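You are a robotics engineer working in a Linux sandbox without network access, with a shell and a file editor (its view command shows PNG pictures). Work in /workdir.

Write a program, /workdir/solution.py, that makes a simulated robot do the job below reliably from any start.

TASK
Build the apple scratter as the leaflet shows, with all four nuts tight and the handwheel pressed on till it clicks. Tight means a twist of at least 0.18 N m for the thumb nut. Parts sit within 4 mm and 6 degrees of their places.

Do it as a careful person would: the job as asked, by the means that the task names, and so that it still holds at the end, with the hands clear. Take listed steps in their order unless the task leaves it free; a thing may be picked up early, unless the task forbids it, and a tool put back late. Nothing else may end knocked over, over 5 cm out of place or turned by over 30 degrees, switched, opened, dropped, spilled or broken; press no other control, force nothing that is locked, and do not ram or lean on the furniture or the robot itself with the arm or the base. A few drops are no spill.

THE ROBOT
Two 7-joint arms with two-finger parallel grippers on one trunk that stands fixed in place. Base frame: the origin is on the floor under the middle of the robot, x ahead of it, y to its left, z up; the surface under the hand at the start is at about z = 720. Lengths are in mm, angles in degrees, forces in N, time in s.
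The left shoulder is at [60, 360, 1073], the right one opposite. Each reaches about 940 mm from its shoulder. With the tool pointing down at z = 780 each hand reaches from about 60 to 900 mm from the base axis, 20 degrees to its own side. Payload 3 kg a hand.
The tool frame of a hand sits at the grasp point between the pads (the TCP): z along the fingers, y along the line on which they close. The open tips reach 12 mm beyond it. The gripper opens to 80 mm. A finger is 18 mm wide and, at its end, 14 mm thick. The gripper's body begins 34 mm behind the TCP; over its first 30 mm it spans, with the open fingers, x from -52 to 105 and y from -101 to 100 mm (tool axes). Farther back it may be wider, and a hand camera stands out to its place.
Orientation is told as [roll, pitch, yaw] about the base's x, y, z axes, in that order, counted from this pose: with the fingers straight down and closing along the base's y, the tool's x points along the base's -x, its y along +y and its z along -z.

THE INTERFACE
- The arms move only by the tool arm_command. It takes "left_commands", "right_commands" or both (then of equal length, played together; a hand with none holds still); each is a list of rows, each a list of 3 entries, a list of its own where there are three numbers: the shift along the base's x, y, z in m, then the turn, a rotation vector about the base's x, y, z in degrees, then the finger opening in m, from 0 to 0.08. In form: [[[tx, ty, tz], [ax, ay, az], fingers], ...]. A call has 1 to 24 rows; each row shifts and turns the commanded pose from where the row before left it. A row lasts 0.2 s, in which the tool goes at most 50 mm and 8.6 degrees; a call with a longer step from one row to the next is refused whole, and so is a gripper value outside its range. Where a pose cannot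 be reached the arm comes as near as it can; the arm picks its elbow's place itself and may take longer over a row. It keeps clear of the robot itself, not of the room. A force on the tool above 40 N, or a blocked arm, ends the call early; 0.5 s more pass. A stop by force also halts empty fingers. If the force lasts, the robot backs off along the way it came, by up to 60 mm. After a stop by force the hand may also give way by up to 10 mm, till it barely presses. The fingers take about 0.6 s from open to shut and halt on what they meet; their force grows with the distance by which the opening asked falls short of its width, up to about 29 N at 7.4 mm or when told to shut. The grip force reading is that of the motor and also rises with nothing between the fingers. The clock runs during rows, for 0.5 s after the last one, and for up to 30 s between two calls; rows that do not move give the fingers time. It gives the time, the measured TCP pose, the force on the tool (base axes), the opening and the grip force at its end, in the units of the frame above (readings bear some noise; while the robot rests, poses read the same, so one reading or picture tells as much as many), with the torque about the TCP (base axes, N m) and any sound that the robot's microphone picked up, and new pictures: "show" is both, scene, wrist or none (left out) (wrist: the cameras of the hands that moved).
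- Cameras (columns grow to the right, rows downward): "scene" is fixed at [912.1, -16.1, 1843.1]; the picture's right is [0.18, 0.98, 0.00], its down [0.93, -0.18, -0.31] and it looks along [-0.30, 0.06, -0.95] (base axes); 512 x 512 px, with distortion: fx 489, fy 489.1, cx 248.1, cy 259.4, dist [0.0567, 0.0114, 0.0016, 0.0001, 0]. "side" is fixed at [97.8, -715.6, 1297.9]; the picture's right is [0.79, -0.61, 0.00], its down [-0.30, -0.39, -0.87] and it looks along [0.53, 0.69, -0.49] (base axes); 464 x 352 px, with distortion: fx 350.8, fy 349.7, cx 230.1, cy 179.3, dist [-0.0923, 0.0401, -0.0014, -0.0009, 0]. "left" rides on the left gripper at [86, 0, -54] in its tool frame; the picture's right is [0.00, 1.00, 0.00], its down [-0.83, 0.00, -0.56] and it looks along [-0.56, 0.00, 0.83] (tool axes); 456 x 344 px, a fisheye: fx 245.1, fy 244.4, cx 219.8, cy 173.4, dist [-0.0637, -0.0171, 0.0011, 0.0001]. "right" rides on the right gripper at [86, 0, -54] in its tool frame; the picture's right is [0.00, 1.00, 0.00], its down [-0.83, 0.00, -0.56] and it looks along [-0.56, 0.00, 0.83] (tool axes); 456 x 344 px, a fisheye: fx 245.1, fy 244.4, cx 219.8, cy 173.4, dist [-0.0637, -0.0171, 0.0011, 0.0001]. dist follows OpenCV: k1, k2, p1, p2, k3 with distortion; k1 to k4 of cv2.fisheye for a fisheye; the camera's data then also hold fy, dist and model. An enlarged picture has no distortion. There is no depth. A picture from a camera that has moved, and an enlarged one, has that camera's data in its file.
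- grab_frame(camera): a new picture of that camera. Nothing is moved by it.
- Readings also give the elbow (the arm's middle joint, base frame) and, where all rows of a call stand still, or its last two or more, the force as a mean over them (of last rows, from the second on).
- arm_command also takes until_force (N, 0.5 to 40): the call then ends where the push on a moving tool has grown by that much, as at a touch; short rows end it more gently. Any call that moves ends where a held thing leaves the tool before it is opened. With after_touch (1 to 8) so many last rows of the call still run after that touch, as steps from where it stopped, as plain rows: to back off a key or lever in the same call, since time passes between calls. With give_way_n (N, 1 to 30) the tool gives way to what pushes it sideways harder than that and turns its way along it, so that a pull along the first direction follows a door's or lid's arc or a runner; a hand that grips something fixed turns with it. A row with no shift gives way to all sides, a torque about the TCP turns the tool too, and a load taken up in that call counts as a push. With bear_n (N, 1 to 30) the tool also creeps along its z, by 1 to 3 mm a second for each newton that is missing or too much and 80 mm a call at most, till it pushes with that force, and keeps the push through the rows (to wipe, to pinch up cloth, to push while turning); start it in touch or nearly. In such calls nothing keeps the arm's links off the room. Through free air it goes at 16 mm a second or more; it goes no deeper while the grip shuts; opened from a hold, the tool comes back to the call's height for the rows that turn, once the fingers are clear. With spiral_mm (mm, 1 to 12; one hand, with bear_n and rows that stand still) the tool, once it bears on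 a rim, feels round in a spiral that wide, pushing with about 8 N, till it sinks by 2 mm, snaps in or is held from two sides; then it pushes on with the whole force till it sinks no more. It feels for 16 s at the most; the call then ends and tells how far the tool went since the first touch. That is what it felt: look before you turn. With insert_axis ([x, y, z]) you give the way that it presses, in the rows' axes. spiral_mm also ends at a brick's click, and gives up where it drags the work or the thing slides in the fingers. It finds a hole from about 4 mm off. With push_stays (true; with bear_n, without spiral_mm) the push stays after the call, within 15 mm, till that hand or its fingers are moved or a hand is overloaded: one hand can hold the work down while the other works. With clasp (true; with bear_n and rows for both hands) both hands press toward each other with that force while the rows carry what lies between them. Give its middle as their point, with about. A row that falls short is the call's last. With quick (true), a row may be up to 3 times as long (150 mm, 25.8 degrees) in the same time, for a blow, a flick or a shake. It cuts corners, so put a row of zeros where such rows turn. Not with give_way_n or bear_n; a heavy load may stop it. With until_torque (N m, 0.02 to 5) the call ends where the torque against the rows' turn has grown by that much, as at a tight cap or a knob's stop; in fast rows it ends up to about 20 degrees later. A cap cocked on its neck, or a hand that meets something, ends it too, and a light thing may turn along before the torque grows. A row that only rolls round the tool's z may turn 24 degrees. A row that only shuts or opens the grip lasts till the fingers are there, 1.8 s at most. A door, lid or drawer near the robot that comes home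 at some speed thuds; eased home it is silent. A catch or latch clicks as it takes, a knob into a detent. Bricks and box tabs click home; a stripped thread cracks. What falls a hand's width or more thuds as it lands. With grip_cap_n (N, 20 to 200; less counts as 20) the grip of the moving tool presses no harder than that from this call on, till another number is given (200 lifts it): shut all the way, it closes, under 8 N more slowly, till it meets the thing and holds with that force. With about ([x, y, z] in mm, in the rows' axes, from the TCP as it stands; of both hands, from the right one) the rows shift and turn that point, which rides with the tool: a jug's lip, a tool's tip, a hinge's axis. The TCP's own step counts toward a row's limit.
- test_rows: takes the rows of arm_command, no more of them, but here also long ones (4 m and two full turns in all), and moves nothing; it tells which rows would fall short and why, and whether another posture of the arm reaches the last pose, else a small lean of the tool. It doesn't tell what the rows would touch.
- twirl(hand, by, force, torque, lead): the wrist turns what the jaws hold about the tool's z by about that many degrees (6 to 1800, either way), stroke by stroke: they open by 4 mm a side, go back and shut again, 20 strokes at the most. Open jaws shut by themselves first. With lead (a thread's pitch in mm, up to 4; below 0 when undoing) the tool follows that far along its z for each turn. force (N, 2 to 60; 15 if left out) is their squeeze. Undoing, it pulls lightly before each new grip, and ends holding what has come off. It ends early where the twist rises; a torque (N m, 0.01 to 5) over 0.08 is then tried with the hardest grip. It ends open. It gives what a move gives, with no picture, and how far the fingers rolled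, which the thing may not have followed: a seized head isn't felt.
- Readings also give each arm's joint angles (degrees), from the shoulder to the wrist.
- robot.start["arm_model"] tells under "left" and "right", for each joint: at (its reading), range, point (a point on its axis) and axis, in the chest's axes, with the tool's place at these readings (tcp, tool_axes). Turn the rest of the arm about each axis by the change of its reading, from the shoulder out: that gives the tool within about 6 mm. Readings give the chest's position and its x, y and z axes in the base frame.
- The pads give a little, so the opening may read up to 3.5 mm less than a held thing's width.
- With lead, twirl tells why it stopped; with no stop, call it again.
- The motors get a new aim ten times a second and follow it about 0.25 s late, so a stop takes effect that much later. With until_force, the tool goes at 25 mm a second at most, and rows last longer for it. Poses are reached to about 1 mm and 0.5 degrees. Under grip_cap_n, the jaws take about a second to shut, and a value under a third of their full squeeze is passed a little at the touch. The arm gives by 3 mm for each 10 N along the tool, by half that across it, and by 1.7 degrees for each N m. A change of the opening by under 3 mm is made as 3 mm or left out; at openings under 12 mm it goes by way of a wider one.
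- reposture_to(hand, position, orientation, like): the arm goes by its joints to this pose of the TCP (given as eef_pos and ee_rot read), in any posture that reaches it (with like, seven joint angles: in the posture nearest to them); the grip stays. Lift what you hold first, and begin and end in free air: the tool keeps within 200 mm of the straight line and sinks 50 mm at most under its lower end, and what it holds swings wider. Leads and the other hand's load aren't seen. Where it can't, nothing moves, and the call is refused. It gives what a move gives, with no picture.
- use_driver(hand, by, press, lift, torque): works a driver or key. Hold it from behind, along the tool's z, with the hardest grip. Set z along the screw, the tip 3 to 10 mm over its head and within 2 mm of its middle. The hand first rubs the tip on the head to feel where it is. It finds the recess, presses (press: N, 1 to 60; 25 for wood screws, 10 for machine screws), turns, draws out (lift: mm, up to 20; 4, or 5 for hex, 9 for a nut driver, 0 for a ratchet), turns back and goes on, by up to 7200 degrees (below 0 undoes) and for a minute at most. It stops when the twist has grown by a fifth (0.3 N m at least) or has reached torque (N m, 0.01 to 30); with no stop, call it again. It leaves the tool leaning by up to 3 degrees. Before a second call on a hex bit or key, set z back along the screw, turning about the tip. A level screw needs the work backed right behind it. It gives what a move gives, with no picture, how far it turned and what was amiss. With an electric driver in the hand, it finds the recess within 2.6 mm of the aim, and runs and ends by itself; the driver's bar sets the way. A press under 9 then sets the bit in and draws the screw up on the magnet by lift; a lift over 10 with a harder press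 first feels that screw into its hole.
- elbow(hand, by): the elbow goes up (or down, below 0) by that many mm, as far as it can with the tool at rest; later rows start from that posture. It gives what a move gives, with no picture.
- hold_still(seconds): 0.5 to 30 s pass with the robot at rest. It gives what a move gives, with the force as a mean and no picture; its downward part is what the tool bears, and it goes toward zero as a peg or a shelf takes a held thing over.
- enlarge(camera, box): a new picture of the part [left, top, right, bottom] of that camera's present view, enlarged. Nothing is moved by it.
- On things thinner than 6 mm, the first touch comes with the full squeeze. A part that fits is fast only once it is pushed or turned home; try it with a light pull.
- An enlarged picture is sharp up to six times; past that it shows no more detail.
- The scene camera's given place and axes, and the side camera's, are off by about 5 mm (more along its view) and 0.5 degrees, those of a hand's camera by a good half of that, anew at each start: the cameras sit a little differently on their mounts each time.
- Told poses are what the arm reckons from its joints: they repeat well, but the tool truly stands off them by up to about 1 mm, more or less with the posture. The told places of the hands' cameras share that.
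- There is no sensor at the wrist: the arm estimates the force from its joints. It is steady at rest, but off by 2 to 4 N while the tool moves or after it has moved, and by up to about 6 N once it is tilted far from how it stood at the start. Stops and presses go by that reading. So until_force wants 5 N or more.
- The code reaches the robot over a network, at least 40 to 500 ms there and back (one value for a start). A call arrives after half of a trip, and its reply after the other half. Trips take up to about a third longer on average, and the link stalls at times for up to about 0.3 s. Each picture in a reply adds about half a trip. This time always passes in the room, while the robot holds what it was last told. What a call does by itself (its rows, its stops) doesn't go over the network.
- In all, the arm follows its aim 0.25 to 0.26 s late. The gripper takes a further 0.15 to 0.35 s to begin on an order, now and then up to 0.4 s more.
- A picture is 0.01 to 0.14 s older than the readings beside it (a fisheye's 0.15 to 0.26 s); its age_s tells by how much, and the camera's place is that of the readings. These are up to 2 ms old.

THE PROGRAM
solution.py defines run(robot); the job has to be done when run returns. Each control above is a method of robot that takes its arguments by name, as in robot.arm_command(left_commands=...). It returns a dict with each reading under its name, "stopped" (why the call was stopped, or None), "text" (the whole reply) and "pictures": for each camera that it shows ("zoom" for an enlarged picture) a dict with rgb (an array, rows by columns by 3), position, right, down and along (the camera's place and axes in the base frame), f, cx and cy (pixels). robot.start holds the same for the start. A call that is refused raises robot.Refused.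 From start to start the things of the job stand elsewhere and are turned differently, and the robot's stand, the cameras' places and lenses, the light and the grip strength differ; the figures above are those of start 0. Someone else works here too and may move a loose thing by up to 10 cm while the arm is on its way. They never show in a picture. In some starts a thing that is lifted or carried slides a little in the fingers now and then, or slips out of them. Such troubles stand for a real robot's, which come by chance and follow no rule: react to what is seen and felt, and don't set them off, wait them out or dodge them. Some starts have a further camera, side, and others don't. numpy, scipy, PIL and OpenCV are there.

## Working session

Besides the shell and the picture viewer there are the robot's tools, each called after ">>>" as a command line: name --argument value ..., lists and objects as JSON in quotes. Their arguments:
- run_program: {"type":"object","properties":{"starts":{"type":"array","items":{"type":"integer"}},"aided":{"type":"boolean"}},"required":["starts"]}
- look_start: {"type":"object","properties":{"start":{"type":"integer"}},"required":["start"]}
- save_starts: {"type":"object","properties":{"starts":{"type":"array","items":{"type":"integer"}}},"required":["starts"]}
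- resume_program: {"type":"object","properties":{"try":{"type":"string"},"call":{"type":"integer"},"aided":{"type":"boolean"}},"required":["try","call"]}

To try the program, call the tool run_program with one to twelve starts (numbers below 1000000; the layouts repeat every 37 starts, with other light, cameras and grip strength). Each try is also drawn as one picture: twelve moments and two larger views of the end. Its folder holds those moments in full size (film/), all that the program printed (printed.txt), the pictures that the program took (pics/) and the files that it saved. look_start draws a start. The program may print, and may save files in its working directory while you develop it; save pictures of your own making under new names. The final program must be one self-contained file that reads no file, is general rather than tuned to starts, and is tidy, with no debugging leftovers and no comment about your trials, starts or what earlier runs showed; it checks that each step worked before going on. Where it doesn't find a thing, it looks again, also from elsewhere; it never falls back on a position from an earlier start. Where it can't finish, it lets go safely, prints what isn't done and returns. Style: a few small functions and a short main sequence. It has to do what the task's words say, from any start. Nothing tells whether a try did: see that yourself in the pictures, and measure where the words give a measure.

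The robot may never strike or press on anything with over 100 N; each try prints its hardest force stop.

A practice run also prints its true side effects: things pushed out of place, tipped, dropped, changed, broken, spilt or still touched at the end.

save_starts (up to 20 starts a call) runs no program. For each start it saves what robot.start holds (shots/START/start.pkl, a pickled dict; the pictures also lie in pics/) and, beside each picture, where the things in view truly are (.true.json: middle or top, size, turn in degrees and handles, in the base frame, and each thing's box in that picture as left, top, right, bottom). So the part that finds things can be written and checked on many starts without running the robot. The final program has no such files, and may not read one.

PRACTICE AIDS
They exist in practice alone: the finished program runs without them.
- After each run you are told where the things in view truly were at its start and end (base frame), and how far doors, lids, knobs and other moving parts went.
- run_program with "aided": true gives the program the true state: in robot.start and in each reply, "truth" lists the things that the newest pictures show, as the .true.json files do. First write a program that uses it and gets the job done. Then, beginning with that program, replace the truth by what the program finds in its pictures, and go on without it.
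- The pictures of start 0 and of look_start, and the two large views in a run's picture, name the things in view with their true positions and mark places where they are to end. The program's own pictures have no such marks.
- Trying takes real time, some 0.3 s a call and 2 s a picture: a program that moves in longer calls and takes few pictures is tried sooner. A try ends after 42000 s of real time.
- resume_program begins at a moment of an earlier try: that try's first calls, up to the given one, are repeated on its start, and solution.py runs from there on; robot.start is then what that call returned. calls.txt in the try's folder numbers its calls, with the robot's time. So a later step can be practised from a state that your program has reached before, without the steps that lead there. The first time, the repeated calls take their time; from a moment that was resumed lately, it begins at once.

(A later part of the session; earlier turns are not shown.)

```bash
cd /workdir && cat dev/g_plan.py
```

```text
# ---------------------------------------------------------------- planning

# The leaflet's steps, and the parts' places on the base, whose name plate is at -y.
STEPS = ('dish', 'cheek', 'cheek', 'bush', 'bush', 'board', 'board', 'drum', 'rail', 'rail', 'hopper',
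         'nut', 'nut', 'nut', 'nut', 'wheel')
SEATS = dict(dish=[pose(z=15)], cheek=[pose(60, 0, 20), pose(-60, 0, 20, yaw=180)],
             bush=[pose(x, 0, 94) for x in (60, -60)], board=[pose(0, y, 60) for y in (38, -38)], drum=[pose(z=113)],
             rail=[pose(x, 0, 120) for x in (60, -60)], hopper=[pose(z=142)],
             nut=[pose(x, y, 150, yaw=-90 * np.sign(y)) for x, y in RODS], wheel=[pose(89.5, 0, 113, pitch=90)])
HALF_TURNS = [pose(), pose(yaw=180)]
ALL_ROUND = [pose(yaw=yaw) for yaw in range(0, 360, 15)]
SYMMETRIES = dict(dish=HALF_TURNS, cheek=[pose()], bush=HALF_TURNS, board=HALF_TURNS, rail=HALF_TURNS, nut=ALL_ROUND,
                  drum=[pose(roll=roll) for roll in (0, 10, -10, 20, -20)], hopper=HALF_TURNS, wheel=[pose()])
SEAT_TURNS = {**SYMMETRIES, 'nut': [pose(yaw=yaw) for yaw in range(-30, 31, 15)], 'wheel': ALL_ROUND}

Move = collections.namedtuple('Move', 'score arm part hold tool goal seat', defaults=[None] * 4)


class Hold(collections.namedtuple('Hold', 'place yaw narrow width lean aside cant extra creep rest turn',
                                  defaults=(0, 0, 0, 0, 0, np.eye(4), 0))):
    """A way to hold a part that lies in the pose rest.

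    A lean turns the tool about the fingers' line; above zero it raises the camera. The hand may be aside and canted
    when it shuts, since the fingers then draw the part to their middle. It creeps along its x before it shuts, and
    turns the part about the fingers' line before it lays it down.
    """

    def pose(self):
        lean, (x, y, z) = np.radians(self.lean), self.place
        if self.cant:
            z = max(z, 13.5 + (self.opening / 2 + 14) * np.radians(abs(self.cant)))
        over = pose(x, y, z + 12 * np.cos(lean) + 9 * abs(np.sin(lean)) - 12, yaw=self.yaw)
        return inv(self.rest) @ over @ pose(np.clip(0.3 * self.lean, -6, 6), pitch=self.lean) @ DOWN

    def grasp(self):
        return self.pose @ pose(y=self.aside, roll=self.cant)

    @property
    def opening(self):
        return min(80, self.narrow + 2 * abs(self.aside))

    @property
    def cost(self):
        return self.extra + abs(self.lean) / 40 + abs(self.aside) / 48 + abs(self.cant) / 16

    def varied(self, yaw, lean, aside, cant):
        most = 4.5 if self.aside else 9
        return self._replace(yaw=self.yaw + yaw, lean=np.clip(self.lean + lean, -28, 48),
                             aside=np.clip(self.aside + aside, -24, 24) * bool(self.aside),
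                             cant=np.clip(self.cant + cant, -most, most))


def holds(places, yaws, opening, width, leans=(0,), slacks=((0, 0),), **more):
    return [Hold(place, yaw, opening, width, lean, *slack, **more)
            for place, yaw, lean, slack in itertools.product(places, yaws, leans, slacks)]


def righting(kind, angles, place, opening, width):
    """Holds that tip a small lying part most of the way over, and holds that only move it to where that can be done."""
    rest = lying(kind, *angles)
    return ([Hold(place, yaw, opening, width, lean, extra=-3, rest=rest, turn=75) for yaw, lean in ((0, -27), (180, 48))]
            + holds([place], [0, 180], opening, width, (0, 20, -20, 35), extra=10, rest=rest))


def upending(kind, angles, place, opening, width, leans=(0,), creep=0):
    """Holds that stand a long lying part on either of its ends; the place is told in the part's own axes."""
    rests = [pose(yaw=yaw) @ lying(kind, *angles) for yaw in (0, 180)]
    return [Hold((-place[0], carry(rest, (0, 0, place[1]))[1], place[2]), 0, opening, width, lean, creep=creep, rest=rest,
                 turn=90) for rest in rests for lean in leans]


# Holds by which a part can go into the scratter, and further ones by which it can be moved on the table.
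FITTING = dict(dish=holds([(-41.2, -22, 25)], [90], 24, 3) + holds([(-41.2, 22, 25)], [-90], 24, 3)
               + holds([(0, -61.2, 25)], [0, 180], 24, 3, extra=0.5),
               cheek=holds([(0, -23, 88)], [90], 30, 20) + holds([(0, 23, 88)], [-90], 30, 20),
               bush=holds([(0, 0, 23)], [90], 38, 26),
               board=holds([(0, 0, 70)], [0], 22, 8) + holds([(25, 0, 70)], [180], 22, 8, extra=5),
               drum=holds([(103, 0, 0)], [0], 30, 9.8, creep=5.3),
               rail=holds([(0, -56, 15)], [90], 32, 20) + holds([(0, -56, 15)], [-90], 32, 20, extra=1),
               hopper=holds([(0, 0, 50)], [0], 80, 77.5), nut=holds([(0, 0, 22)], [0], 38, 26.4),
               wheel=holds([(0, 0, 24)], [0, 20, -20, 40, -40], 40, 26))
LEANS = (0, 10, -10, 20, -20, 30, 40)
CANTS, ASIDES = [(0, 0), (0, 8), (0, -8)], list(itertools.product((24, -24), (0, 4, -4)))
FETCHING = dict(dish=holds([(-41.2, y, 25) for y in (-22, 0, 22)], [90, -90], 24, 3, LEANS[:5])
                + holds([(0, -61.2, 25)], [0, 180], 24, 3, LEANS[:5]),
                cheek=holds([(0, -23, 88), (0, 23, 88)], [90, -90], 30, 20, LEANS[:5])
                + upending('cheek', (-90, -90), (0, 39.25, 19), 80, 78.5)
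                + upending('cheek', (-90, 90), (0, 39.25, 19), 80, 78.5),
                bush=holds([(0, 0, 23)], [90], 38, 26, LEANS, CANTS) + holds([(0, 0, 19)], [90], 38, 26, LEANS, ASIDES, extra=1)
                + holds([(0, 0, 23)], [0], 44, 32, LEANS, CANTS, extra=1)
                + righting('bush', (0, -90), (-1, 0, 19), 44, 32) + righting('bush', (90, 0, -90), (-1, 0, 22), 38, 26)
                + righting('bush', (180, 0, -90), (0, 0, 17), 38, 26),
                board=upending('board', (90, 0), (60.5, 29.5, 14), 72, 59, creep=-4),
                drum=holds([(0, 0, 5)], [0, 180], 72, 56, LEANS[:5], extra=2),
                rail=[hold for y, extra in ((0, 0), (-45, 0.5), (-64, 1.5))
                      for hold in holds([(0, y, 15)], [90, -90], 32, 20, LEANS, CANTS + ASIDES, extra=extra)]
                + upending('rail', (-90, -90), (50, 11, 15), 34, 22, (0, -20)),
                hopper=FITTING['hopper'] + holds([(0, -35, 50)], [0, 180], 24, 5.2, LEANS[:5], extra=2),
                nut=holds([(0, 0, 21)], [0], 38, 26.4, LEANS, CANTS) + holds([(0, 0, 25)], [0], 38, 26.4, LEANS, CANTS, extra=1)
                + holds([(0, 0, 18)], [0], 38, 26.4, LEANS, ASIDES, extra=1)
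                + righting('nut', (0, -90), (-4, 0, 15.5), 38, 26.4) + righting('nut', (0, 180), (0, 0, 15.5), 38, 26.4),
                wheel=holds([(0, 0, 24)], range(0, 360, 20), 40, 26, LEANS))
ENOUGH, AMPLE = 2.0, 12.0
SPOTS = np.array(list(itertools.product(range(340, 740, 20), range(-520, 521, 20))), float)


def cloud(parts):
    return np.vstack([carry(part.pose, part.shape.skin) for part in parts])


def from_line(points, a, b):
    share = np.clip((points - a) @ (b - a) / ((b - a) @ (b - a) + 1e-9), 0, 1)
    return np.linalg.norm(points - a - share[:, None] * (b - a), axis=1)


def approach(tool):
    """The direction from which the hand comes to a part: from above, but a level hand from behind."""
    return EZ if tool[2, 2] < -0.5 else unit(-tool[:3, 2] * [1, 1, 0])


def freedom(arm, tool, posture=None):
    """How far the arm is from the end of its reach and of its joints' ranges, on the scale of a clearance."""
    wrist, _, _, (*_, swivel, bend, twist) = posture or arm.posture(tool)
    spans = [np.linalg.norm(wrist + back * approach(tool) - arm.shoulder) for back in (0, 75)]
    return min((719 - spans[0]) / 2, (min(spans) - 222) / 3, (135 - abs(swivel)) / 3, (2 * abs(bend) + 45 - abs(swivel)) / 3,
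               3.5 + abs(bend) / 8, (119 - twist) / 2, (twist + 209) / 2, (arm.side * tool[1, 3] + 260) / 6, AMPLE)


def limbs(tool, posture):
    """The ends and the radius of the flange, the wrist and the forearm."""
    knuckle = posture.wrist + 80 * posture.inward
    return (*carry(tool, [(0, 0, -150), (0, 0, -245)]), 48), (posture.wrist, knuckle, 60), (knuckle, posture.elbow, 50)


def room(arm, tool, opening, points, wanted=-np.inf):
    """The least clearance of hand and wrist from the points and the table, at the tool's pose and on the way there."""
    posture, way = arm.posture(tool), approach(tool)
    *tips, body = (carry(tool @ at, shape.corners)[:, 2].min() - TABLE for shape, at in gripper(opening))
    least = min(freedom(arm, tool, posture), body - 4, AMPLE * min(tips))
    if least < max(wanted, 0):
        return least if least >= 0 else least - AMPLE
    for (a, b, radius), back in itertools.product(limbs(tool, posture), (0,) if way[2] else (0, 75)):
        low = min(a[2], b[2])
        gaps = from_line(points[points[:, 2] > low - radius - AMPLE] - back * way, a, b)
        least = min(least, gaps.min(initial=low - TABLE) - radius)
    points = points[np.abs(points - tool[:3, 3]).max(1) < 240]
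    for back in (0, 20, 45, 80) if least >= wanted else ():
        local = carry(inv(tool), points - back * way)
        local = local[((local > [-70, -115, -150]) & (local < [125, 115, 25])).all(1)]
        for shape, at in gripper(opening) if len(local) else ():
            clearance = shape.distance(carry(inv(at), local)).min()
            least = min(least, clearance if clearance > 0 else clearance - AMPLE / 2)
    return least


def roomiest(arm, grasp, opening, where, turns, points, wanted=-np.inf):
    """The score and the pose of the turn that leaves most room; of equals, the one with the easiest posture."""
    best = -np.inf, where
    for turn in turns:
        tool = where @ turn @ grasp
        near = np.linalg.norm(tool[:3, 3] - 207 * tool[:3, 2] - arm.shoulder) < 812 and tool[2, 2] < 0.3
        if near or best[0] == wanted == -np.inf:
            way = approach(tool)
            strain = abs(arm.posture(tool).joints[6] + 20) / 600 + tilt(turn) / 10 + (1 - way[2]) * (1 - tool[2, 0]) * 3
            strain += 4 * sum(np.abs(as_step(inv(tool) @ failed)).max() < 8 for failed in arm.failed)
            score = room(arm, tool, opening, points, max(wanted, best[0]) + strain) - strain
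            best = max(best, (score, where @ turn), key=lambda option: option[0])
    return best


class Bench:
    """What stands where: the base, the (kind, pose on the base) built onto it, the loose parts and the fixtures."""

    def __init__(self, base, built=(), loose=(), fixed=()):
        self.base, self.built, self.loose, self.fixed = base, list(built), list(loose), list(fixed)
        self.thread = None  # how far the last nut has yet to go, till it is tight

    def copy(self):
        return Bench(self.base, self.built, self.loose, self.fixed)

    def things(self, but=None):
        built = [Part(kind, self.base @ at) for kind, at in [('base', np.eye(4))] + self.built]
        return built + self.fixed + [part for part in self.loose if part is not but]

    def bodies(self, but=None):
        return [part.body for part in self.things(but)]

    def around(self):
        """The bodies that may hide the scratter."""
        return [part.body for part in self.fixed + self.loose]

    def scratter(self, spread=(2, 2, 0.7, 0.05, 0.05, 1)):
        return Item([(SHAPES[kind], at) for kind, at in [('base', np.eye(4))] + self.built], self.base, spread)

    def stand(self, where):
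        self.base = pose(*where[:2, 3], np.clip(where[2, 3], TABLE - 1.5, TABLE + 1.5), yaw=heading(where))

    def free_seats(self, kind):
        taken = [at[:3, 3] for other, at in self.built if other == kind]
        return [seat for seat in SEATS[kind] if not any(np.linalg.norm(seat[:3, 3] - t) < 20 for t in taken)]

    def missing(self):
        """The kinds of the parts that are still to be fitted and whose place is not known."""
        wanted = collections.Counter(STEPS[len(self.built):])
        return list((wanted - collections.Counter(part.kind for part in self.loose)).elements())

    def way(self, kind):
        """The direction from which such a part goes into its seat."""
        return self.base[:3, 0] if kind == 'wheel' else EZ


def by_score(move):
    return move.score


def take(arm, part, hold, points, wanted=-np.inf, turns=None):
    """The best way to take the part up by this hold, as a move without a goal."""
    turns = turns or SYMMETRIES[part.kind]
    score, turned = roomiest(arm, hold.grasp, hold.opening, part.pose, turns, points, wanted + hold.cost)
    if score - hold.cost > wanted:
        own = carry(inv(hold.grasp), part.shape.skin)
        if min(shape.distance(carry(inv(at), own)).min() for shape, at in gripper(hold.opening)) < -1.5:
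            score = -np.inf
    return Move(score - hold.cost, arm, part, hold, turned @ hold.grasp)


def put(move, where, turns, points):
    """The score and the pose of the best way to leave the part of the move there."""
    return roomiest(move.arm, move.hold.pose, min(80, move.hold.width + 12), where, turns, points)


def best_fitting(arms, bench, parts):
    """The move with most room that takes one of the parts to a free seat; of equals, the shortest."""
    best, rank = None, -np.inf
    for part in parts:
        points = cloud(bench.things(but=part))
        moves = [take(arm, part, hold, points) for arm in arms for hold in FITTING[part.kind]]
        for move, seat in itertools.product(sorted(moves, key=by_score, reverse=True), bench.free_seats(part.kind)):
            if best is None or move.score + 0.1 * (move.score + AMPLE) > rank:
                score, goal = put(move, bench.base @ seat, SEAT_TURNS[part.kind], points)
                worth = min(score, move.score) + 0.1 * (score + move.score) - np.linalg.norm((goal - part.pose)[:2, 3]) / 200
                if best is None or worth > rank:
                    best, rank = move._replace(score=min(score, move.score), goal=goal, seat=inv(bench.base) @ goal), worth
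    return best


def eased(move, points):
    """The move with its hold varied at random, as far as that gains room."""
    turn = inv(move.part.pose) @ move.tool @ inv(move.hold.grasp)
    sizes = np.array([10 * (move.part.kind == 'nut'), 6, 8, 3])
    for step in np.random.default_rng(0).normal(size=(200, 4)) * np.geomspace(sizes + 1e-6, sizes / 10 + 1e-6, 200):
        move = max(move, take(move.arm, move.part, move.hold.varied(*step), points, move.score, [turn]), key=by_score)
    return move


def best_fetching(arms, bench, part):
    """The way with most room to take the part up by any hold."""
    points, best = cloud(bench.things(but=part)), {}
    for hold, arm in itertools.product(sorted(FETCHING[part.kind], key=lambda hold: hold.cost), arms):
        top = max([move.score for move in best.values()], default=-np.inf)
        if top < AMPLE - 2 - hold.cost and carry(part.pose, hold.rest[2, :3])[2] > part.pose[2, 3] + 0.7:
            family = arm, bool(hold.aside), hold.lean < 0
            known = best.get(family, Move(-2 * AMPLE, None, part))
            best[family] = max(known, take(arm, part, hold, points, top if top > ENOUGH else known.score), key=by_score)
    moves = sorted(best.values(), key=by_score, reverse=True) + [Move(-np.inf, None, part)]
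    if moves[0].score < ENOUGH and part.kind in ('nut', 'bush', 'rail') and tilt(part.pose) < 45:
        moves += [eased(move, points) for move in moves[:4] if move.arm]
    return max(moves, key=by_score)


def free_spots(bench, part, lay):
    """Poses on the table for the part, laid like that; those well clear of everything and near the scratter first."""
    tree, low = cKDTree(cloud(bench.things(but=part))[:, :2]), carry(lay, part.shape.skin)[:, :2]
    footprint = low[np.unique((low / 20).round(), axis=0, return_index=True)[1]]
    yaws = np.arange(0, 360, 45)
    prints = np.array([SPOTS[:, None] + footprint @ pose(yaw=-yaw)[:2, :2] for yaw in yaws])
    gaps = tree.query(prints)[0].min(2)
    worth = np.minimum(gaps, 100) - 0.1 * np.linalg.norm(SPOTS - bench.base[:2, 3], axis=1)
    worth[(gaps < 25) | (prints[..., 0].min(2) < 315) | (np.abs(prints[..., 1]).max(2) > 560)] = -np.inf
    while worth.max() > -np.inf:
        turn, spot = np.unravel_index(worth.argmax(), worth.shape)
        yield pose(*SPOTS[spot], TABLE, yaw=yaws[turn]) @ lay
        worth[turn, np.linalg.norm(SPOTS - SPOTS[spot], axis=1) < 70] = -np.inf


def prospect(arms, bench, part):
    """How much room there is for what has to be done next with the part."""
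    score = best_fitting(arms, bench, [part]).score + 3
    return score if score > 0 or tilt(part.pose) < 45 else best_fetching(arms, bench, part).score - ENOUGH


def laid_out(arms, bench, move, later):
    """How well the part can be laid down where it is easy to go on with, and the move with that goal."""
    part, hold, then = move.part, move.hold, later.copy()
    then.loose.remove(part)
    points, best = cloud(bench.things(but=part)), (-np.inf, move)
    for spot in itertools.islice(free_spots(bench, part, lowered(part.shape, pose(pitch=hold.turn) @ hold.rest)), 240):
        score, goal = put(move, spot, [np.eye(4)], points)
        if score > max(best[0] + 0.3, 0):
            score = min(score, prospect(arms, then, Part(part.kind, settled(part.shape, goal))))
            best = max(best, (score, move._replace(goal=goal)), key=lambda option: option[0])
        if best[0] > AMPLE / 2:
            break
    return best


def touches(part):
    """Low places on the part's top on which the shut fingertips can press."""
    corners = carry(part.pose, part.shape.corners)
    lines = [np.arange(low, high, 3) for low, high in zip(corners.min(0), corners.max(0))]
    grid = np.stack(np.meshgrid(*lines, indexing='ij'), -1)
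    inside = np.array([part.shape.distance(carry(inv(part.pose), plane.reshape(-1, 3))) < 0 for plane in grid])
    tops = np.float32((inside.reshape(grid.shape[:3]) * lines[2]).max(2)) + 1.5
    firm = (tops > TABLE) & (tops < TABLE + 35) & (cv2.dilate(tops, np.ones((9, 9))) < tops + 10)
    depth = cv2.distanceTransform(np.pad(np.uint8(firm), 1), cv2.DIST_L2, 3)[1:-1, 1:-1]
    points = np.dstack([grid[:, :, 0, :2], tops])[firm][np.argsort(-depth[firm])]
    return thinned(points, 28)


def clear_shifts(arms, bench, part):
    """Shifts that take the part clear of its neighbours and of the table's edge, and within easy reach; best first."""
    tree, footprint = cKDTree(cloud(bench.things(but=part))[:, :2]), thinned(cloud([part]), 6)[:, :2]
    middle = footprint.mean(0)

    def plight(shift):
        x, y = middle + shift[:2]
        reach = min(np.linalg.norm((x, y) - arm.shoulder[:2]) for arm in arms)
        return (45 - tree.query(footprint + shift[:2])[0]).clip(0).max() + sum(max(0, v) for v in (reach - 770, 390 - x, abs(y) - 500))

    def scraping(shift):
        return sum((8 - tree.query(footprint + share * shift[:2])[0]).clip(0).mean() for share in np.linspace(0, 1, 9))

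    shifts = [length * turn[:3, 0] for length in (45, 75, 110) for turn in ALL_ROUND]
    shifts = [shift for shift in shifts if plight(shift) < plight(0 * EZ) - 10 and scraping(shift) <= 0.7 * scraping(0 * EZ)]
    return sorted(shifts, key=lambda shift: plight(shift) + 5 * scraping(shift) + np.linalg.norm(shift) / 10)


def best_drag(arms, bench, part):
    """A move without a hold: the fingertips press on a large part and draw it over the table."""
    shifts = clear_shifts(arms, bench, part)[:8] if part.shape.size > 30 else []
    points, own, moves = cloud(bench.things(but=part)), cloud([part]), []
    for place, lean, arm in itertools.product(touches(part) if shifts else (), (0, 15, 30, 42), arms):
        tips = pose(pitch=lean) @ DOWN @ pose(9 * bool(lean), 0, -12)
        score, at = roomiest(arm, tips, 0, pose(*place), ALL_ROUND, np.vstack([points, own[own[:, 2] > place[2] + 14]]), 0)
        moves.append(Move(score, arm, part, None, at @ tips))
    best = Move(-np.inf, None, part)
    for rank, shift in enumerate(shifts):
        for move in sorted(moves, key=by_score, reverse=True)[:40]:
            ahead, aside = carry(pose(yaw=-angle(EX, shift, EZ)), move.tool[:3, 3] - own.mean(0))[:2]
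            score = min(move.score, 6, *(room(move.arm, pose(*k * shift) @ move.tool, 0, points) for k in (0.5, 1)))
            score -= (abs(aside) + max(0, -ahead)) / 25 + rank / 4 + (1 + move.tool[2, 2]) * 4
            best = max(best, move._replace(score=score, goal=pose(*shift) @ part.pose), key=by_score)
    return best


def awkward(arms, bench):
    """The moves that will lack room in their turn, each with the bench of that time."""
    bench = bench.copy()
    for kind in STEPS[len(bench.built):]:
        move = best_fitting(arms, bench, [part for part in bench.loose if part.kind == kind])
        if move:
            if move.score < ENOUGH:
                yield move, bench.copy()
            bench.loose.remove(move.part)
            bench.built.append((kind, move.seat))


def next_move(arms, bench):
    """Lays out or draws in a part that lies awkwardly, if this is a good time for it; else fits the leaflet's next part."""
    fetches = [(best_fetching(arms, bench, direct.part), direct, later) for direct, later in awkward(arms, bench)]
    for move, direct, later in sorted(fetches, key=lambda entry: -entry[0].score):
        if move.score < ENOUGH:
            if move.score < best_fetching(arms, later, move.part).score - 0.5 > -AMPLE / 2:
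                continue
            drag = best_drag(arms, bench, move.part)
            if drag.score > max(move.score, direct.score, 0):
                return drag
        if move.score > max(direct.score, -AMPLE / 2):
            score, move = laid_out(arms, bench, move, later)
            if score > max(direct.score + 3, 0):
                return move
    kind = STEPS[len(bench.built)]
    move = best_fitting(arms, bench, [part for part in bench.loose if part.kind == kind])
    if not move or move.score < -AMPLE / 2:
        raise Trouble(f'no way to take a {kind} to its place')
    return move
```

```bash
cd /workdir && cat dev/h_look.py dev/i_act.py
```

```text
# ---------------------------------------------------------------- looking round

def withdraw(arm, height=1010):
    """Backs the hand out the way it came, then lifts it above everything."""
    if arm.way[2] < 1:
        arm.go(pose(*70 * arm.way) @ arm.tool, pace=15)
    arm.way = EZ
    if arm.tool[2, 3] < height:
        arm.must_go(arm.over(arm.tool, height), within=25, pace=30, rest=0)


def park(arm):
    goal = pose(400, 480 * arm.side, 1080) @ DOWN
    if arm.off(goal) > 10:
        withdraw(arm)
        arm.opening = 80
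        arm.must_go(goal, within=10, pace=48)
        arm.straighten()


def alone(arms, arm):
    """Gets the other arm out of this one's way."""
    park(arms[arms[0] is arm])
    withdraw(arm, 0)
    return arm


def views_from(arm, stations):
    withdraw(arm)
    arm.opening, views = 80, []
    for station in stations:
        arm.must_go(arm.over(station @ DOWN, 0), within=40, pace=48, rest=3)
        views.append(arm.look())
        arm.straighten()
    return views


def tour(arms, attempt):
    """Pictures of the whole bench; each attempt looks from other places."""
    yaw, ahead = ((0, 0), (-150, 20), (-70, 50), (70, 50))[attempt % 4]
    return [view for arm in arms for view in views_from(alone(arms, arm), [
        pose(x + ahead, arm.side * y, 1080, yaw=arm.side * yaw) for x, y in ((360, 430), (640, 430), (640, 110), (360, 110))])]


def calibrate(arms, base):
    """Both cameras look down on the base from four sides, which tells how they sit on their mounts."""
    views = [view for arm in arms[::-1] for view in views_from(alone(arms, arm), [
        pose(*base[:2, 3], 1010, yaw=arm.side * yaw) for yaw in (80, 0, -80, -160)])]
    item = single('base', base, (3, 3, 0, 0, 0, 3))
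    refine(views, [item], (), [arm.mount_error for arm in arms], rounds=(5, 4, 3, 2, 1.5, 1, 0.7))
    return item.where, views


def by_name_plate(arm, base):
    """The base's pose, turned so that the bright name plate lies at -y."""
    for turned in sorted((base, base @ pose(yaw=180)), key=lambda where: abs(carry(where, (0, -190, 0))[0] - 470)):
        views_from(arm, [turned @ pose(0, -190, 290, yaw=90)])
        view = arm.look(carry(turned, [(-82, -105, 0), (82, -105, 20)]))
        middle, ends = (view.sample(carry(turned, np.stack(np.meshgrid(x, -105, np.arange(7, 16)), -1)[0]))[..., 1].mean()
                        for x in (np.arange(-36, 37), np.r_[-78:-52, 53:79]))
        if middle + 6 > 1.3 * (ends + 6):
            return turned
        if middle + 6 < 1.15 * (ends + 6):
            return turned @ pose(yaw=180)
    raise Trouble('the name plate was not made out')


def add_loose(bench, part):
    """Notes a part, and the stand that it is in."""
    bench.loose.append(part)
    in_stand = part.kind in STANDS and abs(part.pose[2, 3] - TABLE - LOOKS[part.kind].rest[2, 3]) < 3 and tilt(part.pose) < 3
    if in_stand and not any(other.kind == STANDS[part.kind] and np.linalg.norm((other.pose - part.pose)[:3, 3]) < 15
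                            for other in bench.fixed):
        bench.fixed.append(Part(STANDS[part.kind], part.pose))


def first_survey(arms):
    for attempt in range(4):
        views = tour(arms, attempt)
        for base in find('base', 1, views, []):
            where, close = calibrate(arms, base.pose)
            bench = Bench(by_name_plate(arms[0], where))
            bench.fixed = find('leaflet', 1, views + close, bench.things())
            for kind in LOOKS:
                for part in find(kind, STEPS.count(kind), views + close, bench.things()) if kind in STEPS else ():
                    add_loose(bench, part)
            if bench.missing():
                survey(arms, bench, attempt + 1)
            return bench
    raise Trouble('the base was not found')


def guesses(bench, kind, views):
    """Where the colours suggest such a part, in any rest, on the table or on the scratter; best first."""
    over = (np.abs(carry(inv(bench.base), on_bench(BENCH, 0))[..., :2]) < (85, 108)).all(-1)
    tops = {20} | {dict(cheek=120, rail=142, hopper=150).get(other, 20) for other, _ in bench.built}
    seat = [(LOOKS[kind], SEATS[kind][0][2, 3] - LOOKS[kind].rest[2, 3], over)] * (kind == STEPS[len(bench.built)] != 'wheel')
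    trials = [(look, top, over if top else True) for look in all_looks(kind) for top in {0} | tops] + seat
    found = [guess for look, top, region in trials
             for guess in itertools.islice(candidates(kind, look, views, bench.things(), top, region), 1 if top else 3)]
    return sorted(found, key=lambda guess: -guess.score)


def close_views(arms, kind, place):
    """Enlarged pictures of the place from three sides."""
    arm, size = alone(arms, arms[int(place[1] < 0)]), SHAPES[kind].size + 15
    box, views = place + list(itertools.product((-size, size), (-size, size), (0, size))), []
    for yaw in (70, -40, -150):
        wide, = views_from(arm, [pose(*place[:2], 1010, yaw=arm.side * yaw) @ pose(x=-80)])
        views.append(arm.look(box))
        views[-1].shares = colour_shares(views[-1], wide)
    return views


def judged(views, kind, item, others):
    """The fit with its match taken in each view apart, since the views disagree a little on places."""
    apart = [single(kind, item.where, (2, 2, 0.3, 0, 0, 0)) for _ in views]
    for view, copy in zip(views, apart):
        search([view], copy, others, np.array([3, 3, 0, 0, 0, 0]))
        refine([view], [copy], others)
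    item.match = sum(copy.match * copy.seen for copy in apart) / max(0.6, sum(copy.seen for copy in apart))
    return item


def best_fit(bench, kind, guesses, views):
    """The fit that lies best on the edges: in one of the part's rests, unless another way of lying is clearly better."""
    others, middle = bench.bodies(), carry(guesses[0].place @ guesses[0].look.rest, SHAPES[kind].centre)
    items = [judged(views, kind, fit_turned(views, kind, guess, others, 8 * (guess.place[2, 3] > TABLE)), others)
             for guess in guesses]
    best = max(item.match for item in items)
    for item in fit_tumbled(views, kind, middle, others) if best < 0.72 else ():
        if judged(views, kind, item, others).match > max(best, SURE) + 0.07:
            items.append(item)
    return max(items, key=lambda item: item.match)


def note(bench, part):
    """Takes a part that was found for built if it sits in its seat, else for loose."""
    for seat, turn in itertools.product(bench.free_seats(part.kind), SYMMETRIES[part.kind]):
        step = as_step(inv(bench.base @ seat) @ part.pose @ turn)
        nut = part.kind == 'nut'
        if part.kind == STEPS[len(bench.built)] and (np.abs(step) < (3, 3, 8.5 if nut else 3, 4, 4, 8 if nut else 4)).all():
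            bench.built.append((part.kind, seat))
            bench.thread = max(0, step[2] - 1) if nut else None
            return
    add_loose(bench, part)


def recover(arms, bench, kind, views):
    """Looks closely at the likeliest places of a missing part, till it is made out."""
    left = guesses(bench, kind, views)
    for _ in range(3 if left else 0):
        place = left[0].place[:3, 3]
        near = [np.linalg.norm(guess.place[:2, 3] - place[:2]) < 15 + 0.6 * SHAPES[kind].size for guess in left]
        item = best_fit(bench, kind, list(itertools.compress(left, near)), close_views(arms, kind, place))
        left = [guess for guess, used in zip(left, near) if not used]
        if item.match > SURE and not any(overlap(Part(kind, item.where), other) for other in bench.things()):
            return note(bench, Part(kind, item.where))
        if not left:
            return


def survey(arms, bench, attempt):
    """Looks the bench over anew, and from elsewhere too while something is missing."""
    views = []
    for more in range(2):
        views += tour(arms, attempt + more)
        scratter = bench.scratter(FLAT)
        search(views, scratter, [], np.array([12, 12, 0, 0, 0, 4]), 1.5)
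        refine(views, [scratter], rounds=(2, 1))
        bench.stand(scratter.pose)
        for kind in bench.missing():
            recover(arms, bench, kind, views)
        if not bench.missing():
            return


# ---------------------------------------------------------------- taking and placing parts

# How far from its seat a part first meets the scratter.
ENTRY = dict(dish=5, cheek=141, bush=26, board=60, drum=36, rail=41, hopper=19, nut=11, wheel=20.5)
THREAD_TOP, PITCH = 7.3, 1.25


class Load:
    """A part in the fingers: its pose in the tool's frame, the gap that it leaves, and where it came from."""

    def __init__(self, kind, grip, gap, home):
        self.kind, self.shape, self.grip, self.gap, self.home = kind, SHAPES[kind], grip, gap, home


def sight(arm, part, others):
    """Measures from close by where the part lies. Small parts look much alike in all rests, so they must match well."""
    view, size = arm.look(carry(part.pose, part.shape.corners)), part.shape.size
    turns = part.kind != 'nut' or abs(part.pose[2, 2]) < 0.9
    item = single(part.kind, part.pose, (3, 3, 0.3, 0, 0, 3 * turns))
    search([view], item, others, np.array([6, 6, 0, 0, 0, min(12, 300 / size) * turns]))
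    item.guess = item.pose
    refine([view], [item], others)
    if item.match < (0.65 if size < 30 and tilt(part.pose) < 1 else SURE):
        raise Trouble(f'the {part.kind} is not where it was')
    part.pose = item.where


def check_grip(arm):
    if arm.opening or abs(arm.read('finger_gap') - arm.load.gap) > min(3.5, arm.load.gap / 2):
        kind, arm.load = arm.load.kind, None
        raise Trouble(f'the {kind} is not in the fingers')


def feel(arm, others):
    """Measures how the load lies in the fingers; tells by how much it has slid."""
    check_grip(arm)
    load, tool = arm.load, arm.tool
    view = arm.look(carry(tool @ load.grip, load.shape.corners))
    best = None
    for ranges, grain in (((0, 0, 0, 0, 0, 0), 1), ((7, 0, 5, 0, 9, 0), 1), ((14, 0, 12, 0, 24, 0), 2)):
        item = Item([(load.shape, load.grip)], tool, (2, 1, 2, 0.5, 3, 0.7))
        search([view], item, others, np.array(ranges), grain)
        item.guess = item.pose
        refine([view], [item], others, rounds=(2, 1, 0.5))
        if best is None or item.match > best.match + 0.02 * grain ** 2:
            best = item
    if best.match < SURE:
        raise Trouble(f'the {load.kind} has turned in the fingers')
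    load.grip = inv(tool) @ best.pose @ load.grip
    return np.abs(as_step(inv(tool) @ best.pose)).max()


def back_off(arm, distance, **options):
    arm.must_go(pose(*distance * arm.way) @ arm.tool, **options)


def descend(arm, tool):
    """Comes to the pose, feeling for anything in the way; tells whether it got there."""
    before = pose(*22 * arm.way) @ tool
    for _ in range(2):
        if not arm.go(before, until_force=8):
            arm.settle(before, 0.5)
            if not arm.go(tool, pace=4, rest=2, until_force=7) or arm.off(tool) < 2.5:
                return True
        back_off(arm, 8)
    return False


def reach_for(bench, move, opening):
    """Brings the hand before the part and looks at it; tells the tool's pose at the part as it lies now."""
    arm, part = move.arm, move.part
    grasp, arm.opening = inv(part.pose) @ move.tool, opening
    arm.failed.append(move.tool)
    travel(arm, bench, pose(*70 * approach(move.tool)) @ move.tool)
    arm.way = approach(move.tool)
    bench.loose.remove(part)
    sight(arm, part, bench.bodies())
    return part.pose @ grasp


def step_back(arm, bench, kind, where):
    """Draws back from a part that was left there, and looks how it lies."""
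    arm.way, part = approach(arm.tool), Part(kind, settled(SHAPES[kind], where))
    back_off(arm, 70, pace=20, rest=3)
    arm.way = EZ
    sight(arm, part, bench.bodies())
    bench.loose.append(part)


def drag(bench, move):
    arm, part = move.arm, move.part
    shift = move.goal @ inv(part.pose)
    tool = reach_for(bench, move, 0)
    arm.go(raised(tool, 14), until_force=8)
    if not arm.go(raised(tool, -7), pace=2, until_force=5) or arm.off(tool) > 8:
        raise Trouble(f'the fingertips do not get at the {part.kind}')
    arm.go(shift @ arm.tool, pace=6, bear_n=7)
    where = shift @ part.pose
    step_back(arm, bench, part.kind, raised(where, TABLE - carry(where, part.shape.corners)[:, 2].min()))
    arm.failed.pop()


def pick(bench, move):
    arm, part, hold = move.arm, move.part, move.hold
    tool = reach_for(bench, move, hold.opening)
    if not (arm.reaches(tool) and descend(arm, tool)):
        raise Trouble(f'the hand does not get at the {part.kind}')
    if hold.creep:
        arm.fingers(hold.width + 4.2)
        arm.go(tool @ pose(x=hold.creep), pace=2, rest=2)
    gap = arm.fingers(0)
    if not hold.width - min(9, 0.7 * hold.width) < gap < hold.width + 3:
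        arm.fingers(hold.opening)
        raise Trouble(f'the fingers missed the {part.kind}')
    arm.failed.pop()
    arm.load, arm.way = Load(part.kind, inv(arm.tool) @ tool @ inv(hold.pose), gap, tool @ inv(hold.pose)), EZ
    back_off(arm, 25, pace=8, rest=3)
    feel(arm, bench.bodies())


def release(arm):
    arm.fingers(min(80, arm.load.gap + 13))
    arm.load = None


def lay_down(arm, bench, where):
    """Puts the load on the table, or back into its stand."""
    load = arm.load
    travel(arm, bench, raised(where, 32) @ inv(load.grip))
    feel(arm, bench.bodies())
    arm.settle(raised(where, 22) @ inv(load.grip), 0.6)
    if not arm.go(raised(where, 4) @ inv(load.grip), pace=4, rest=0, until_force=6):
        arm.go(raised(where, -2) @ inv(load.grip), pace=1, until_force=6)
    release(arm)
    step_back(arm, bench, load.kind, where)


def over_seat(arm, bench, seat, height):
    """The tool's pose that holds the load so far out of its seat."""
    return pose(*height * bench.way(arm.load.kind)) @ bench.base @ seat @ inv(arm.load.grip)


def off_seat(arm, bench, seat):
    return (arm.tool @ arm.load.grip - bench.base @ seat)[:3, 3] @ bench.way(arm.load.kind)


def size_up(arm, bench, held=(), widely=True):
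    """Measures where the scratter stands, in one picture with what the hand holds."""
    view, scratter = arm.look(), bench.scratter()
    if widely:
        search([view], scratter, bench.around() + [item.bodies[0] for item in held], np.array([6, 6, 0, 0, 0, 2]), 1.0)
        scratter.guess = scratter.pose
    refine([view], [scratter, *held], bench.around(), rounds=(2, 1, 0.6))
    if scratter.match < SURE:
        raise Trouble('the scratter is not where it was')
    bench.stand(scratter.pose)


def aim(arm, bench, seat, height, widely=False):
    """Holds the load before its seat and measures both."""
    arm.settle(over_seat(arm, bench, seat, height))
    held = Item([(arm.load.shape, arm.load.grip)], arm.tool, (0.7, 0.3, 0.7, 0.1, 1, 0.3))
    size_up(arm, bench, [held], widely)
    arm.load.grip = inv(arm.tool) @ held.pose @ arm.load.grip


def insert(arm, bench, seat):
    """Takes the load into its seat; where it lands on a rim, tries again a little aside or feels for the hole."""
    kind, others = arm.load.kind, bench.bodies()
    entry, end = ENTRY[kind], dict(nut=THREAD_TOP, wheel=4, drum=1.2).get(kind, 0)
    travel(arm, bench, over_seat(arm, bench, seat, entry + (55 if kind == 'wheel' else 20)))
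    arm.way = bench.way(kind)
    feel(arm, others)
    aim(arm, bench, seat, entry + 15, kind != 'hopper')
    for aside in ((0, 0), (0, 0), (0.6, 0), (-0.6, 0), (0, 0.6), (0, -0.6)):
        aim(arm, bench, seat, entry + 5)
        aim(arm, bench, seat, entry + 5)
        target = seat @ pose(*aside)
        arm.settle(over_seat(arm, bench, target, entry + 3))
        stopped = arm.go(over_seat(arm, bench, target, entry - 4), pace=2, rest=2, until_force=6)
        if kind == 'nut' and off_seat(arm, bench, seat) > end + 2:
            arm.send([arm.tool] * 4, bear_n=8, spiral_mm=3)
        elif not stopped and feel(arm, others) < 2:
            arm.go(pose(*(end - 3 - off_seat(arm, bench, seat)) * arm.way) @ arm.tool, pace=5, until_force=8)
        feel(arm, others)
        if off_seat(arm, bench, seat) < end + 2:
            return
        back_off(arm, entry + 5 - off_seat(arm, bench, seat), until_force=15)
        feel(arm, others)
    raise Trouble(f'the {kind} does not go in')


def leave(arm):
    """Lets go of the fitted part and draws back."""
    release(arm)
    back_off(arm, 70, pace=15, rest=3)
    arm.way = EZ


def confirm(arm, bench, kind, seat):
    """Looks whether the part sits in its place."""
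    scratter, item = bench.scratter(), single(kind, bench.base @ seat, (2, 2, 2, 1, 1, 1))
    refine([arm.look()], [scratter, item], bench.around(), rounds=(2, 1, 0.6))
    step = as_step(inv(scratter.pose @ seat) @ item.where)
    if item.match < 0.7 * SURE or np.linalg.norm(step[:3]) > 3.8 or np.linalg.norm(step[3:]) > 5:
        raise Trouble(f'the {kind} does not sit in its place')


# ---------------------------------------------------------------- nuts and handwheel

def on_nut(bench, seat, height, yaw):
    """The tool's pose on a nut that is so high above its seat; at yaw 0 the camera is on the outer side."""
    return bench.base @ pose(*seat[:2, 3], seat[2, 3] + height + 23, yaw=yaw - 90 * np.sign(seat[1, 3])) @ DOWN


def window(arm, bench, seat):
    """The yaws from which and to which the hand can turn the nut, clear of the funnel."""
    yaws = [yaw for yaw in range(45, -46, -5) if freedom(arm, on_nut(bench, seat, 0, yaw)) > 1.5]
    return (yaws[0], yaws[-1]) if yaws else (0, 0)


def start_nut(arm, bench, seat):
    """Turns the held nut onto the first thread and lets go of it."""
    now = as_step(inv(on_nut(bench, seat, 0, 0)) @ arm.tool)[5]
    turn = max(0, -window(arm, bench, seat)[1] - now)
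    arm.go(arm.tool @ pose(yaw=turn))
    release(arm)
    bench.thread = THREAD_TOP - PITCH * turn / 360


def nut_height(arm, bench, seat, expected):
    """Measures where the scratter stands, and how high the nut stands above its seat."""
    view = arm.look(carry(bench.base @ seat, list(itertools.product((-26, 26), (-26, 26), (-16, 32)))))
    rest = Bench(bench.base, bench.built[:-1]).scratter((1.5, 1.5, 0.5, 0.05, 0.05, 0.3))
    refine([view], [rest], [(SHAPES['nut'], bench.base @ raised(seat, expected))], rounds=(2, 1, 0.5))
    nut = single('nut', rest.pose @ raised(seat, expected), (0.4, 0.4, 2, 0, 0, 0))
    search([view], nut, rest.bodies, np.array([0.5, 0.5, 4, 0, 0, 0]), 0.5)
    nut.guess = nut.pose
    refine([view], [nut], rest.bodies)
    if nut.match < SURE:
        raise Trouble('the nut is not on its rod')
    bench.stand(rest.pose)
    return (nut.where - rest.pose @ seat)[2, 3]


def strokes(sweep):
    """Rows that grip the nut, turn it, let go, turn back and follow it down."""
    zero, turns = [0, 0, 0], [[0, 0, sweep / 4]] * 4
    return ([[zero, zero, 0]] + [[zero, np.negative(turn).tolist(), 0] for turn in turns] + [[zero, zero, 0.034]]
            + [[zero, turn, 0.034] for turn in turns] + [[[0, 0, -PITCH * sweep / 360e3], zero, 0.034]])


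def run_down(arm, bench, seat, first, last):
    """Turns the nut down by quick strokes till it is nearly home."""
    for turn in itertools.count():
        arm.settle(on_nut(bench, seat, bench.thread, first), 1.0)
        if turn % 4 == 0:
            nut_height(arm, bench, seat, bench.thread)
        count = min(2, int((bench.thread - 0.4) / (PITCH * (first - last) / 360)))
        if count < 1:
            return
        arm.link.call('arm_command', **{arm.name + '_commands': strokes(first - last) * count})
        bench.thread -= count * PITCH * (first - last) / 360


def tighten(arms, bench):
    """Runs the last nut down, twists it tight and looks whether it is home."""
    seat = bench.built[-1][1]
    arm = alone(arms, max(arms, key=lambda arm: np.subtract(*window(arm, bench, seat)) + 35 * (arm.tool[2, 3] < 950)))
    first, last = window(arm, bench, seat)
    arm.opening = 34
    if np.linalg.norm((arm.tool - on_nut(bench, seat, bench.thread, 0))[:3, 3]) > 10:
        travel(arm, bench, on_nut(bench, seat, 40, first))
        arm.must_go(on_nut(bench, seat, bench.thread, first), until_force=8)
    run_down(arm, bench, seat, first, last)
    for _ in range(40):
        reply = arm.link.call('twirl', hand=arm.name, by=min(60, first - last), lead=PITCH, torque=0.3)
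        arm.settle(on_nut(bench, seat, 0, first), 1.0)
        if 'torque asked for' in str(reply['stopped']) and nut_height(arm, bench, seat, 0) < 2:
            arm.must_go(raised(arm.tool, 40), pace=15)
            bench.thread = None
            return
    raise Trouble('the nut does not get tight')


def back_up(arm, bench):
    """Sets the open fingertips against the cheek opposite the handwheel."""
    points, way = cloud(bench.things()), -bench.base[:3, 0]
    tools = [bench.base @ pose(-70, 0, 110, pitch=-lean) @ pose(z=12, yaw=yaw) @ DOWN
             for lean in (60, 50, 70, 40) for yaw in (0, 180)]
    tool = max(tools, key=lambda tool: room(arm, pose(*20 * way) @ tool, 40, points))
    arm.opening = 40
    travel(arm, bench, pose(*50 * way) @ tool)
    arm.way = way
    arm.must_go(pose(*16 * way) @ tool, pace=10, rest=2)
    arm.go(pose(*2 * way) @ tool, pace=2, until_force=5)


def close_in(arms, distance):
    """Moves both hands toward what lies between them; the one that only backs it goes less far."""
    rows = {arm.name + '_commands': arm.rows([pose(*-distance * (1 if arm.load else 0.65) * arm.way) @ arm.tool] * 4)
            for arm in arms}
    return arms[0].link.call('arm_command', **rows)['stopped']


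def press_wheel(arms, arm, bench):
    """Presses the wheel on against the other hand, a little harder each time, till it clicks."""
    other, link, depth = arms[arms[0] is arm], arm.link, 0
    link.sounds = ''
    back_up(other, bench)
    while 'snap' not in link.sounds and depth < 40 and abs(np.dot(arm.read('force'), arm.way)) < 36:
        depth += 1.5
        if close_in(arms, 1.5):
            depth = 0
            break
    close_in(arms, -depth - 2)
    withdraw(other)
    if 'snap' not in link.sounds:
        raise Trouble('the handwheel did not click')
```

```bash
cd /workdir && cat /tmp/p6.py; cat /tmp/g1.py; cat /tmp/g2.py; cat /tmp/steps.py; cat /tmp/ed.py; ls runs | tail -30
```

```text
exec(open('/workdir/dev/dv.py').read()); exec(open('/workdir/dev/xtruth.py').read())
arms=fake_arms()
def desc(m):
    h=m.hold
    if h is None: return f'DRAG {m.part.kind}({m.part.pose[0,3]:.0f},{m.part.pose[1,3]:.0f}){m.arm.name[0]} {m.score:.1f} by {(m.goal-m.part.pose)[:2,3].round()} tool {show(m.tool@DOWN)}'
    return f'{m.part.kind}({m.part.pose[0,3]:.0f},{m.part.pose[1,3]:.0f}){m.arm.name[0]} {m.score:.1f}'+''.join(f' {k}{v:.0f}' for k,v in (('l',h.lean),('o',h.aside),('c',h.cant),('t',h.turn)) if v)+(' spoke' if h.width==7.4 else '')
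def plan(b,moves=None):
    t=time.time(); line=''; n=0; worst=0
    try:
      while len(b.built)<16 and n<30:
        t1=time.time(); m=next_move(arms,b); n+=1; worst=max(worst,time.time()-t1)
        b.loose.remove(m.part)
        if moves is not None: moves.append((m._replace(arm=m.arm.name),b.copy()))
        if m.seat is None:
            b.loose.append(Part(m.part.kind,settled(m.part.shape,m.goal))); line+=f' @{len(b.built)}[{desc(m)}]' if m.score<5 or len(b.built) or m.hold is None else f' {m.part.kind[0]}'
        else:
            b.built.append((m.part.kind,m.seat))
            if m.score<2: line+=f' FIT[{desc(m)}]'
    except Trouble as e: line+=f' TROUBLE {e}'
    return line+f' {time.time()-t:.0f}s/{worst:.0f}'
if __name__=='__main__' and sys.argv[0].endswith('p6.py'):
  for i in map(int,sys.argv[1:]):
    moves=[]; print(i,plan(bench_of(i),moves),flush=True)
    pickle.dump([(m.arm,m.part.kind,m.part.pose,m.hold and tuple(m.hold),m.tool,m.goal,m.seat,b.base,b.built,[(p.kind,p.pose) for p in b.loose],[(p.kind,p.pose) for p in b.fixed]) for m,b in moves],open(f'/tmp/moves{i}.pkl','wb'))
exec(open('/workdir/dev/dv.py').read()); exec(open('/workdir/dev/xtruth.py').read())
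def views_of(f):
    out=[]
    for v in pickle.load(open(f,'rb')):
        m=Item([],v['mount'],np.zeros(6)); w=View(v['picture'],m,80); w.rgb=np.float32(v['picture']['rgb']); out.append(w)
    return out
def state(f):
    st=pickle.load(open(f,'rb')); b=Bench(st['base'],st['built'],[Part(*p) for p in st['loose']],[Part(*p) for p in st['fixed']]); return b
def last(run,what,n=10**9):
    return max((f for f in glob.glob(f'/workdir/runs/{run}/{what}_*.pkl') if int(f[:-4].split('_')[-1])<=n),key=lambda f:int(f[:-4].split('_')[-1]))
if sys.argv[0].endswith('g1.py'):
  for run,kind in (('022_start57','dish'),('022_start37','wheel'),('022_start40','nut')):
    b=state(last(run,'state')); v=views_of(last(run,'views'))
    if kind=='nut': print([p.pose[:2,3].round() for p in b.loose if p.kind=='nut']); b.loose=[p for p in b.loose if p.kind!='nut' or p.pose[0,3]<750]
    else: b.loose=[p for p in b.loose if p.kind!=kind]
    t=time.time(); G=guesses(b,kind,v); print(run,kind,len(v),f'{time.time()-t:.0f}s',' '.join(f'{g.score:.2f}({g.place[0,3]:.0f},{g.place[1,3]:.0f},{g.place[2,3]-TABLE:.0f},{tilt(g.look.rest):.0f})' for g in G[:8]))
    if G:
        near=[g for g in G if np.linalg.norm(g.place[:2,3]-G[0].place[:2,3])<15+.6*SHAPES[kind].size]; t=time.time()
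        vv=sorted(v,key=lambda w:-trust(w,G[0].place[None,:3,3])[0])[:4]
        r=best_fit(b,kind,near,vv); print('   ',show(r.where),show(inv(b.base)@r.where),'%.2f/%.2f'%(r.match,r.seen),f'{time.time()-t:.0f}s')
exec(open('/tmp/g1.py').read())
run,kind,n=sys.argv[1],sys.argv[2],int(sys.argv[3])
b=state(last(run,'state',n-1)); v=views_of(last(run,'views',n)); c=views_of(last(run,'close',n))
G=guesses(b,kind,v); near=[g for g in G if np.linalg.norm(g.place[:2,3]-G[0].place[:2,3])<15+.6*SHAPES[kind].size]
for g in near:
    it=fit_turned(c,kind,g,b.bodies(),8*(g.place[2,3]>TABLE)); m=it.match; judged(c,kind,it,b.bodies()); print('%.2f'%g.score,show(it.where),'%.2f -> %.2f'%(m,it.match))
t=time.time(); r=best_fit(b,kind,near,c); print(show(r.where),r.match,time.time()-t)
import re,sys
for f in sys.argv[1:]:
    print('==',f); cur=''
    for l in open(f'/workdir/runs/{f}/log.txt'):
        m=re.match(r'\[(\d+) (\d+)s\] +(.*)',l)
        if not m: continue
        c,t,r=m.groups(); w=r.split()
        if w[0] in('FIT','STAGE','TIGHTEN','DRAG'):
            if cur: print(cur)
            cur=f'{c} {t}s {w[0][0]} {w[1]} {w[2][0]} {w[4] if w[0]!="TIGHTEN" else ""}'
        elif w[0]=='TROUBLE': cur+=' !!'+r[11:].split(' ',1)[1][:45]
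        elif w[0][0]=='#':
            ms=re.findall(r'm=([\d.]+)',r); vs=[[float(x) for x in v.split()] for v in re.findall(r'\[([^\]]*)\]',r)]
            if w[1]=='sight': cur+=f' | sight {ms[0]}'
            if w[1]=='feel':
                k=1; big=max(map(abs,vs[k])); cur+=f' f{ms[k][1:]}'+(f'({big:.1f})' if big>1.2 else '')
            if w[1]=='aim': cur+=f' a{ms[0][1:]}'+(f'({max(map(abs,vs[0])):.1f})' if max(map(abs,vs[0]))>1.5 else '')
            if w[1]=='confirm': cur+=f' seen {ms[1]} '+' '.join('%.1f'%(b-a) for a,b in zip(vs[0][:3],vs[1][:3]))
        elif w[0] in('BEST','SLIP','BEAR','drift','CRASH','REFUSED'): cur+=' {'+r[:70 if w[0]=='BEST' else 14 if w[0]!='REFUSED' else 60]+'}'
        elif w[0]=='off': cur+=' <%.1f>'%float(re.findall(r'\[([^\]]*)\]',r)[0].split()[2])
        elif 'STOP' in w and 'twirl' not in r: cur+=' S' if 'as much as was asked' in r else ' STOP:'+re.sub(r'stopped in row (\d+) \(\w+ hand\): ',r'r\1 ',r[r.index('STOP')+5:])[:28]
    print(cur)
def sub(f,a,b,n=1):
    f='/workdir/dev/'+f; s=open(f).read(); assert s.count(a)>=1,(f,a); open(f,'w').write(s.replace(a,b,n))
022_start45
022_start48
022_start50
022_start51
022_start53
022_start57
022_start60
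023_start1
023_start14
023_start15
023_start2
023_start22
023_start26
023_start33
023_start9
024_start1
025_start74
025_start89
026_start75
026_start76
026_start77
026_start78
026_start79
026_start80
026_start81
026_start82
026_start83
026_start84
026_start85
026_start88
```

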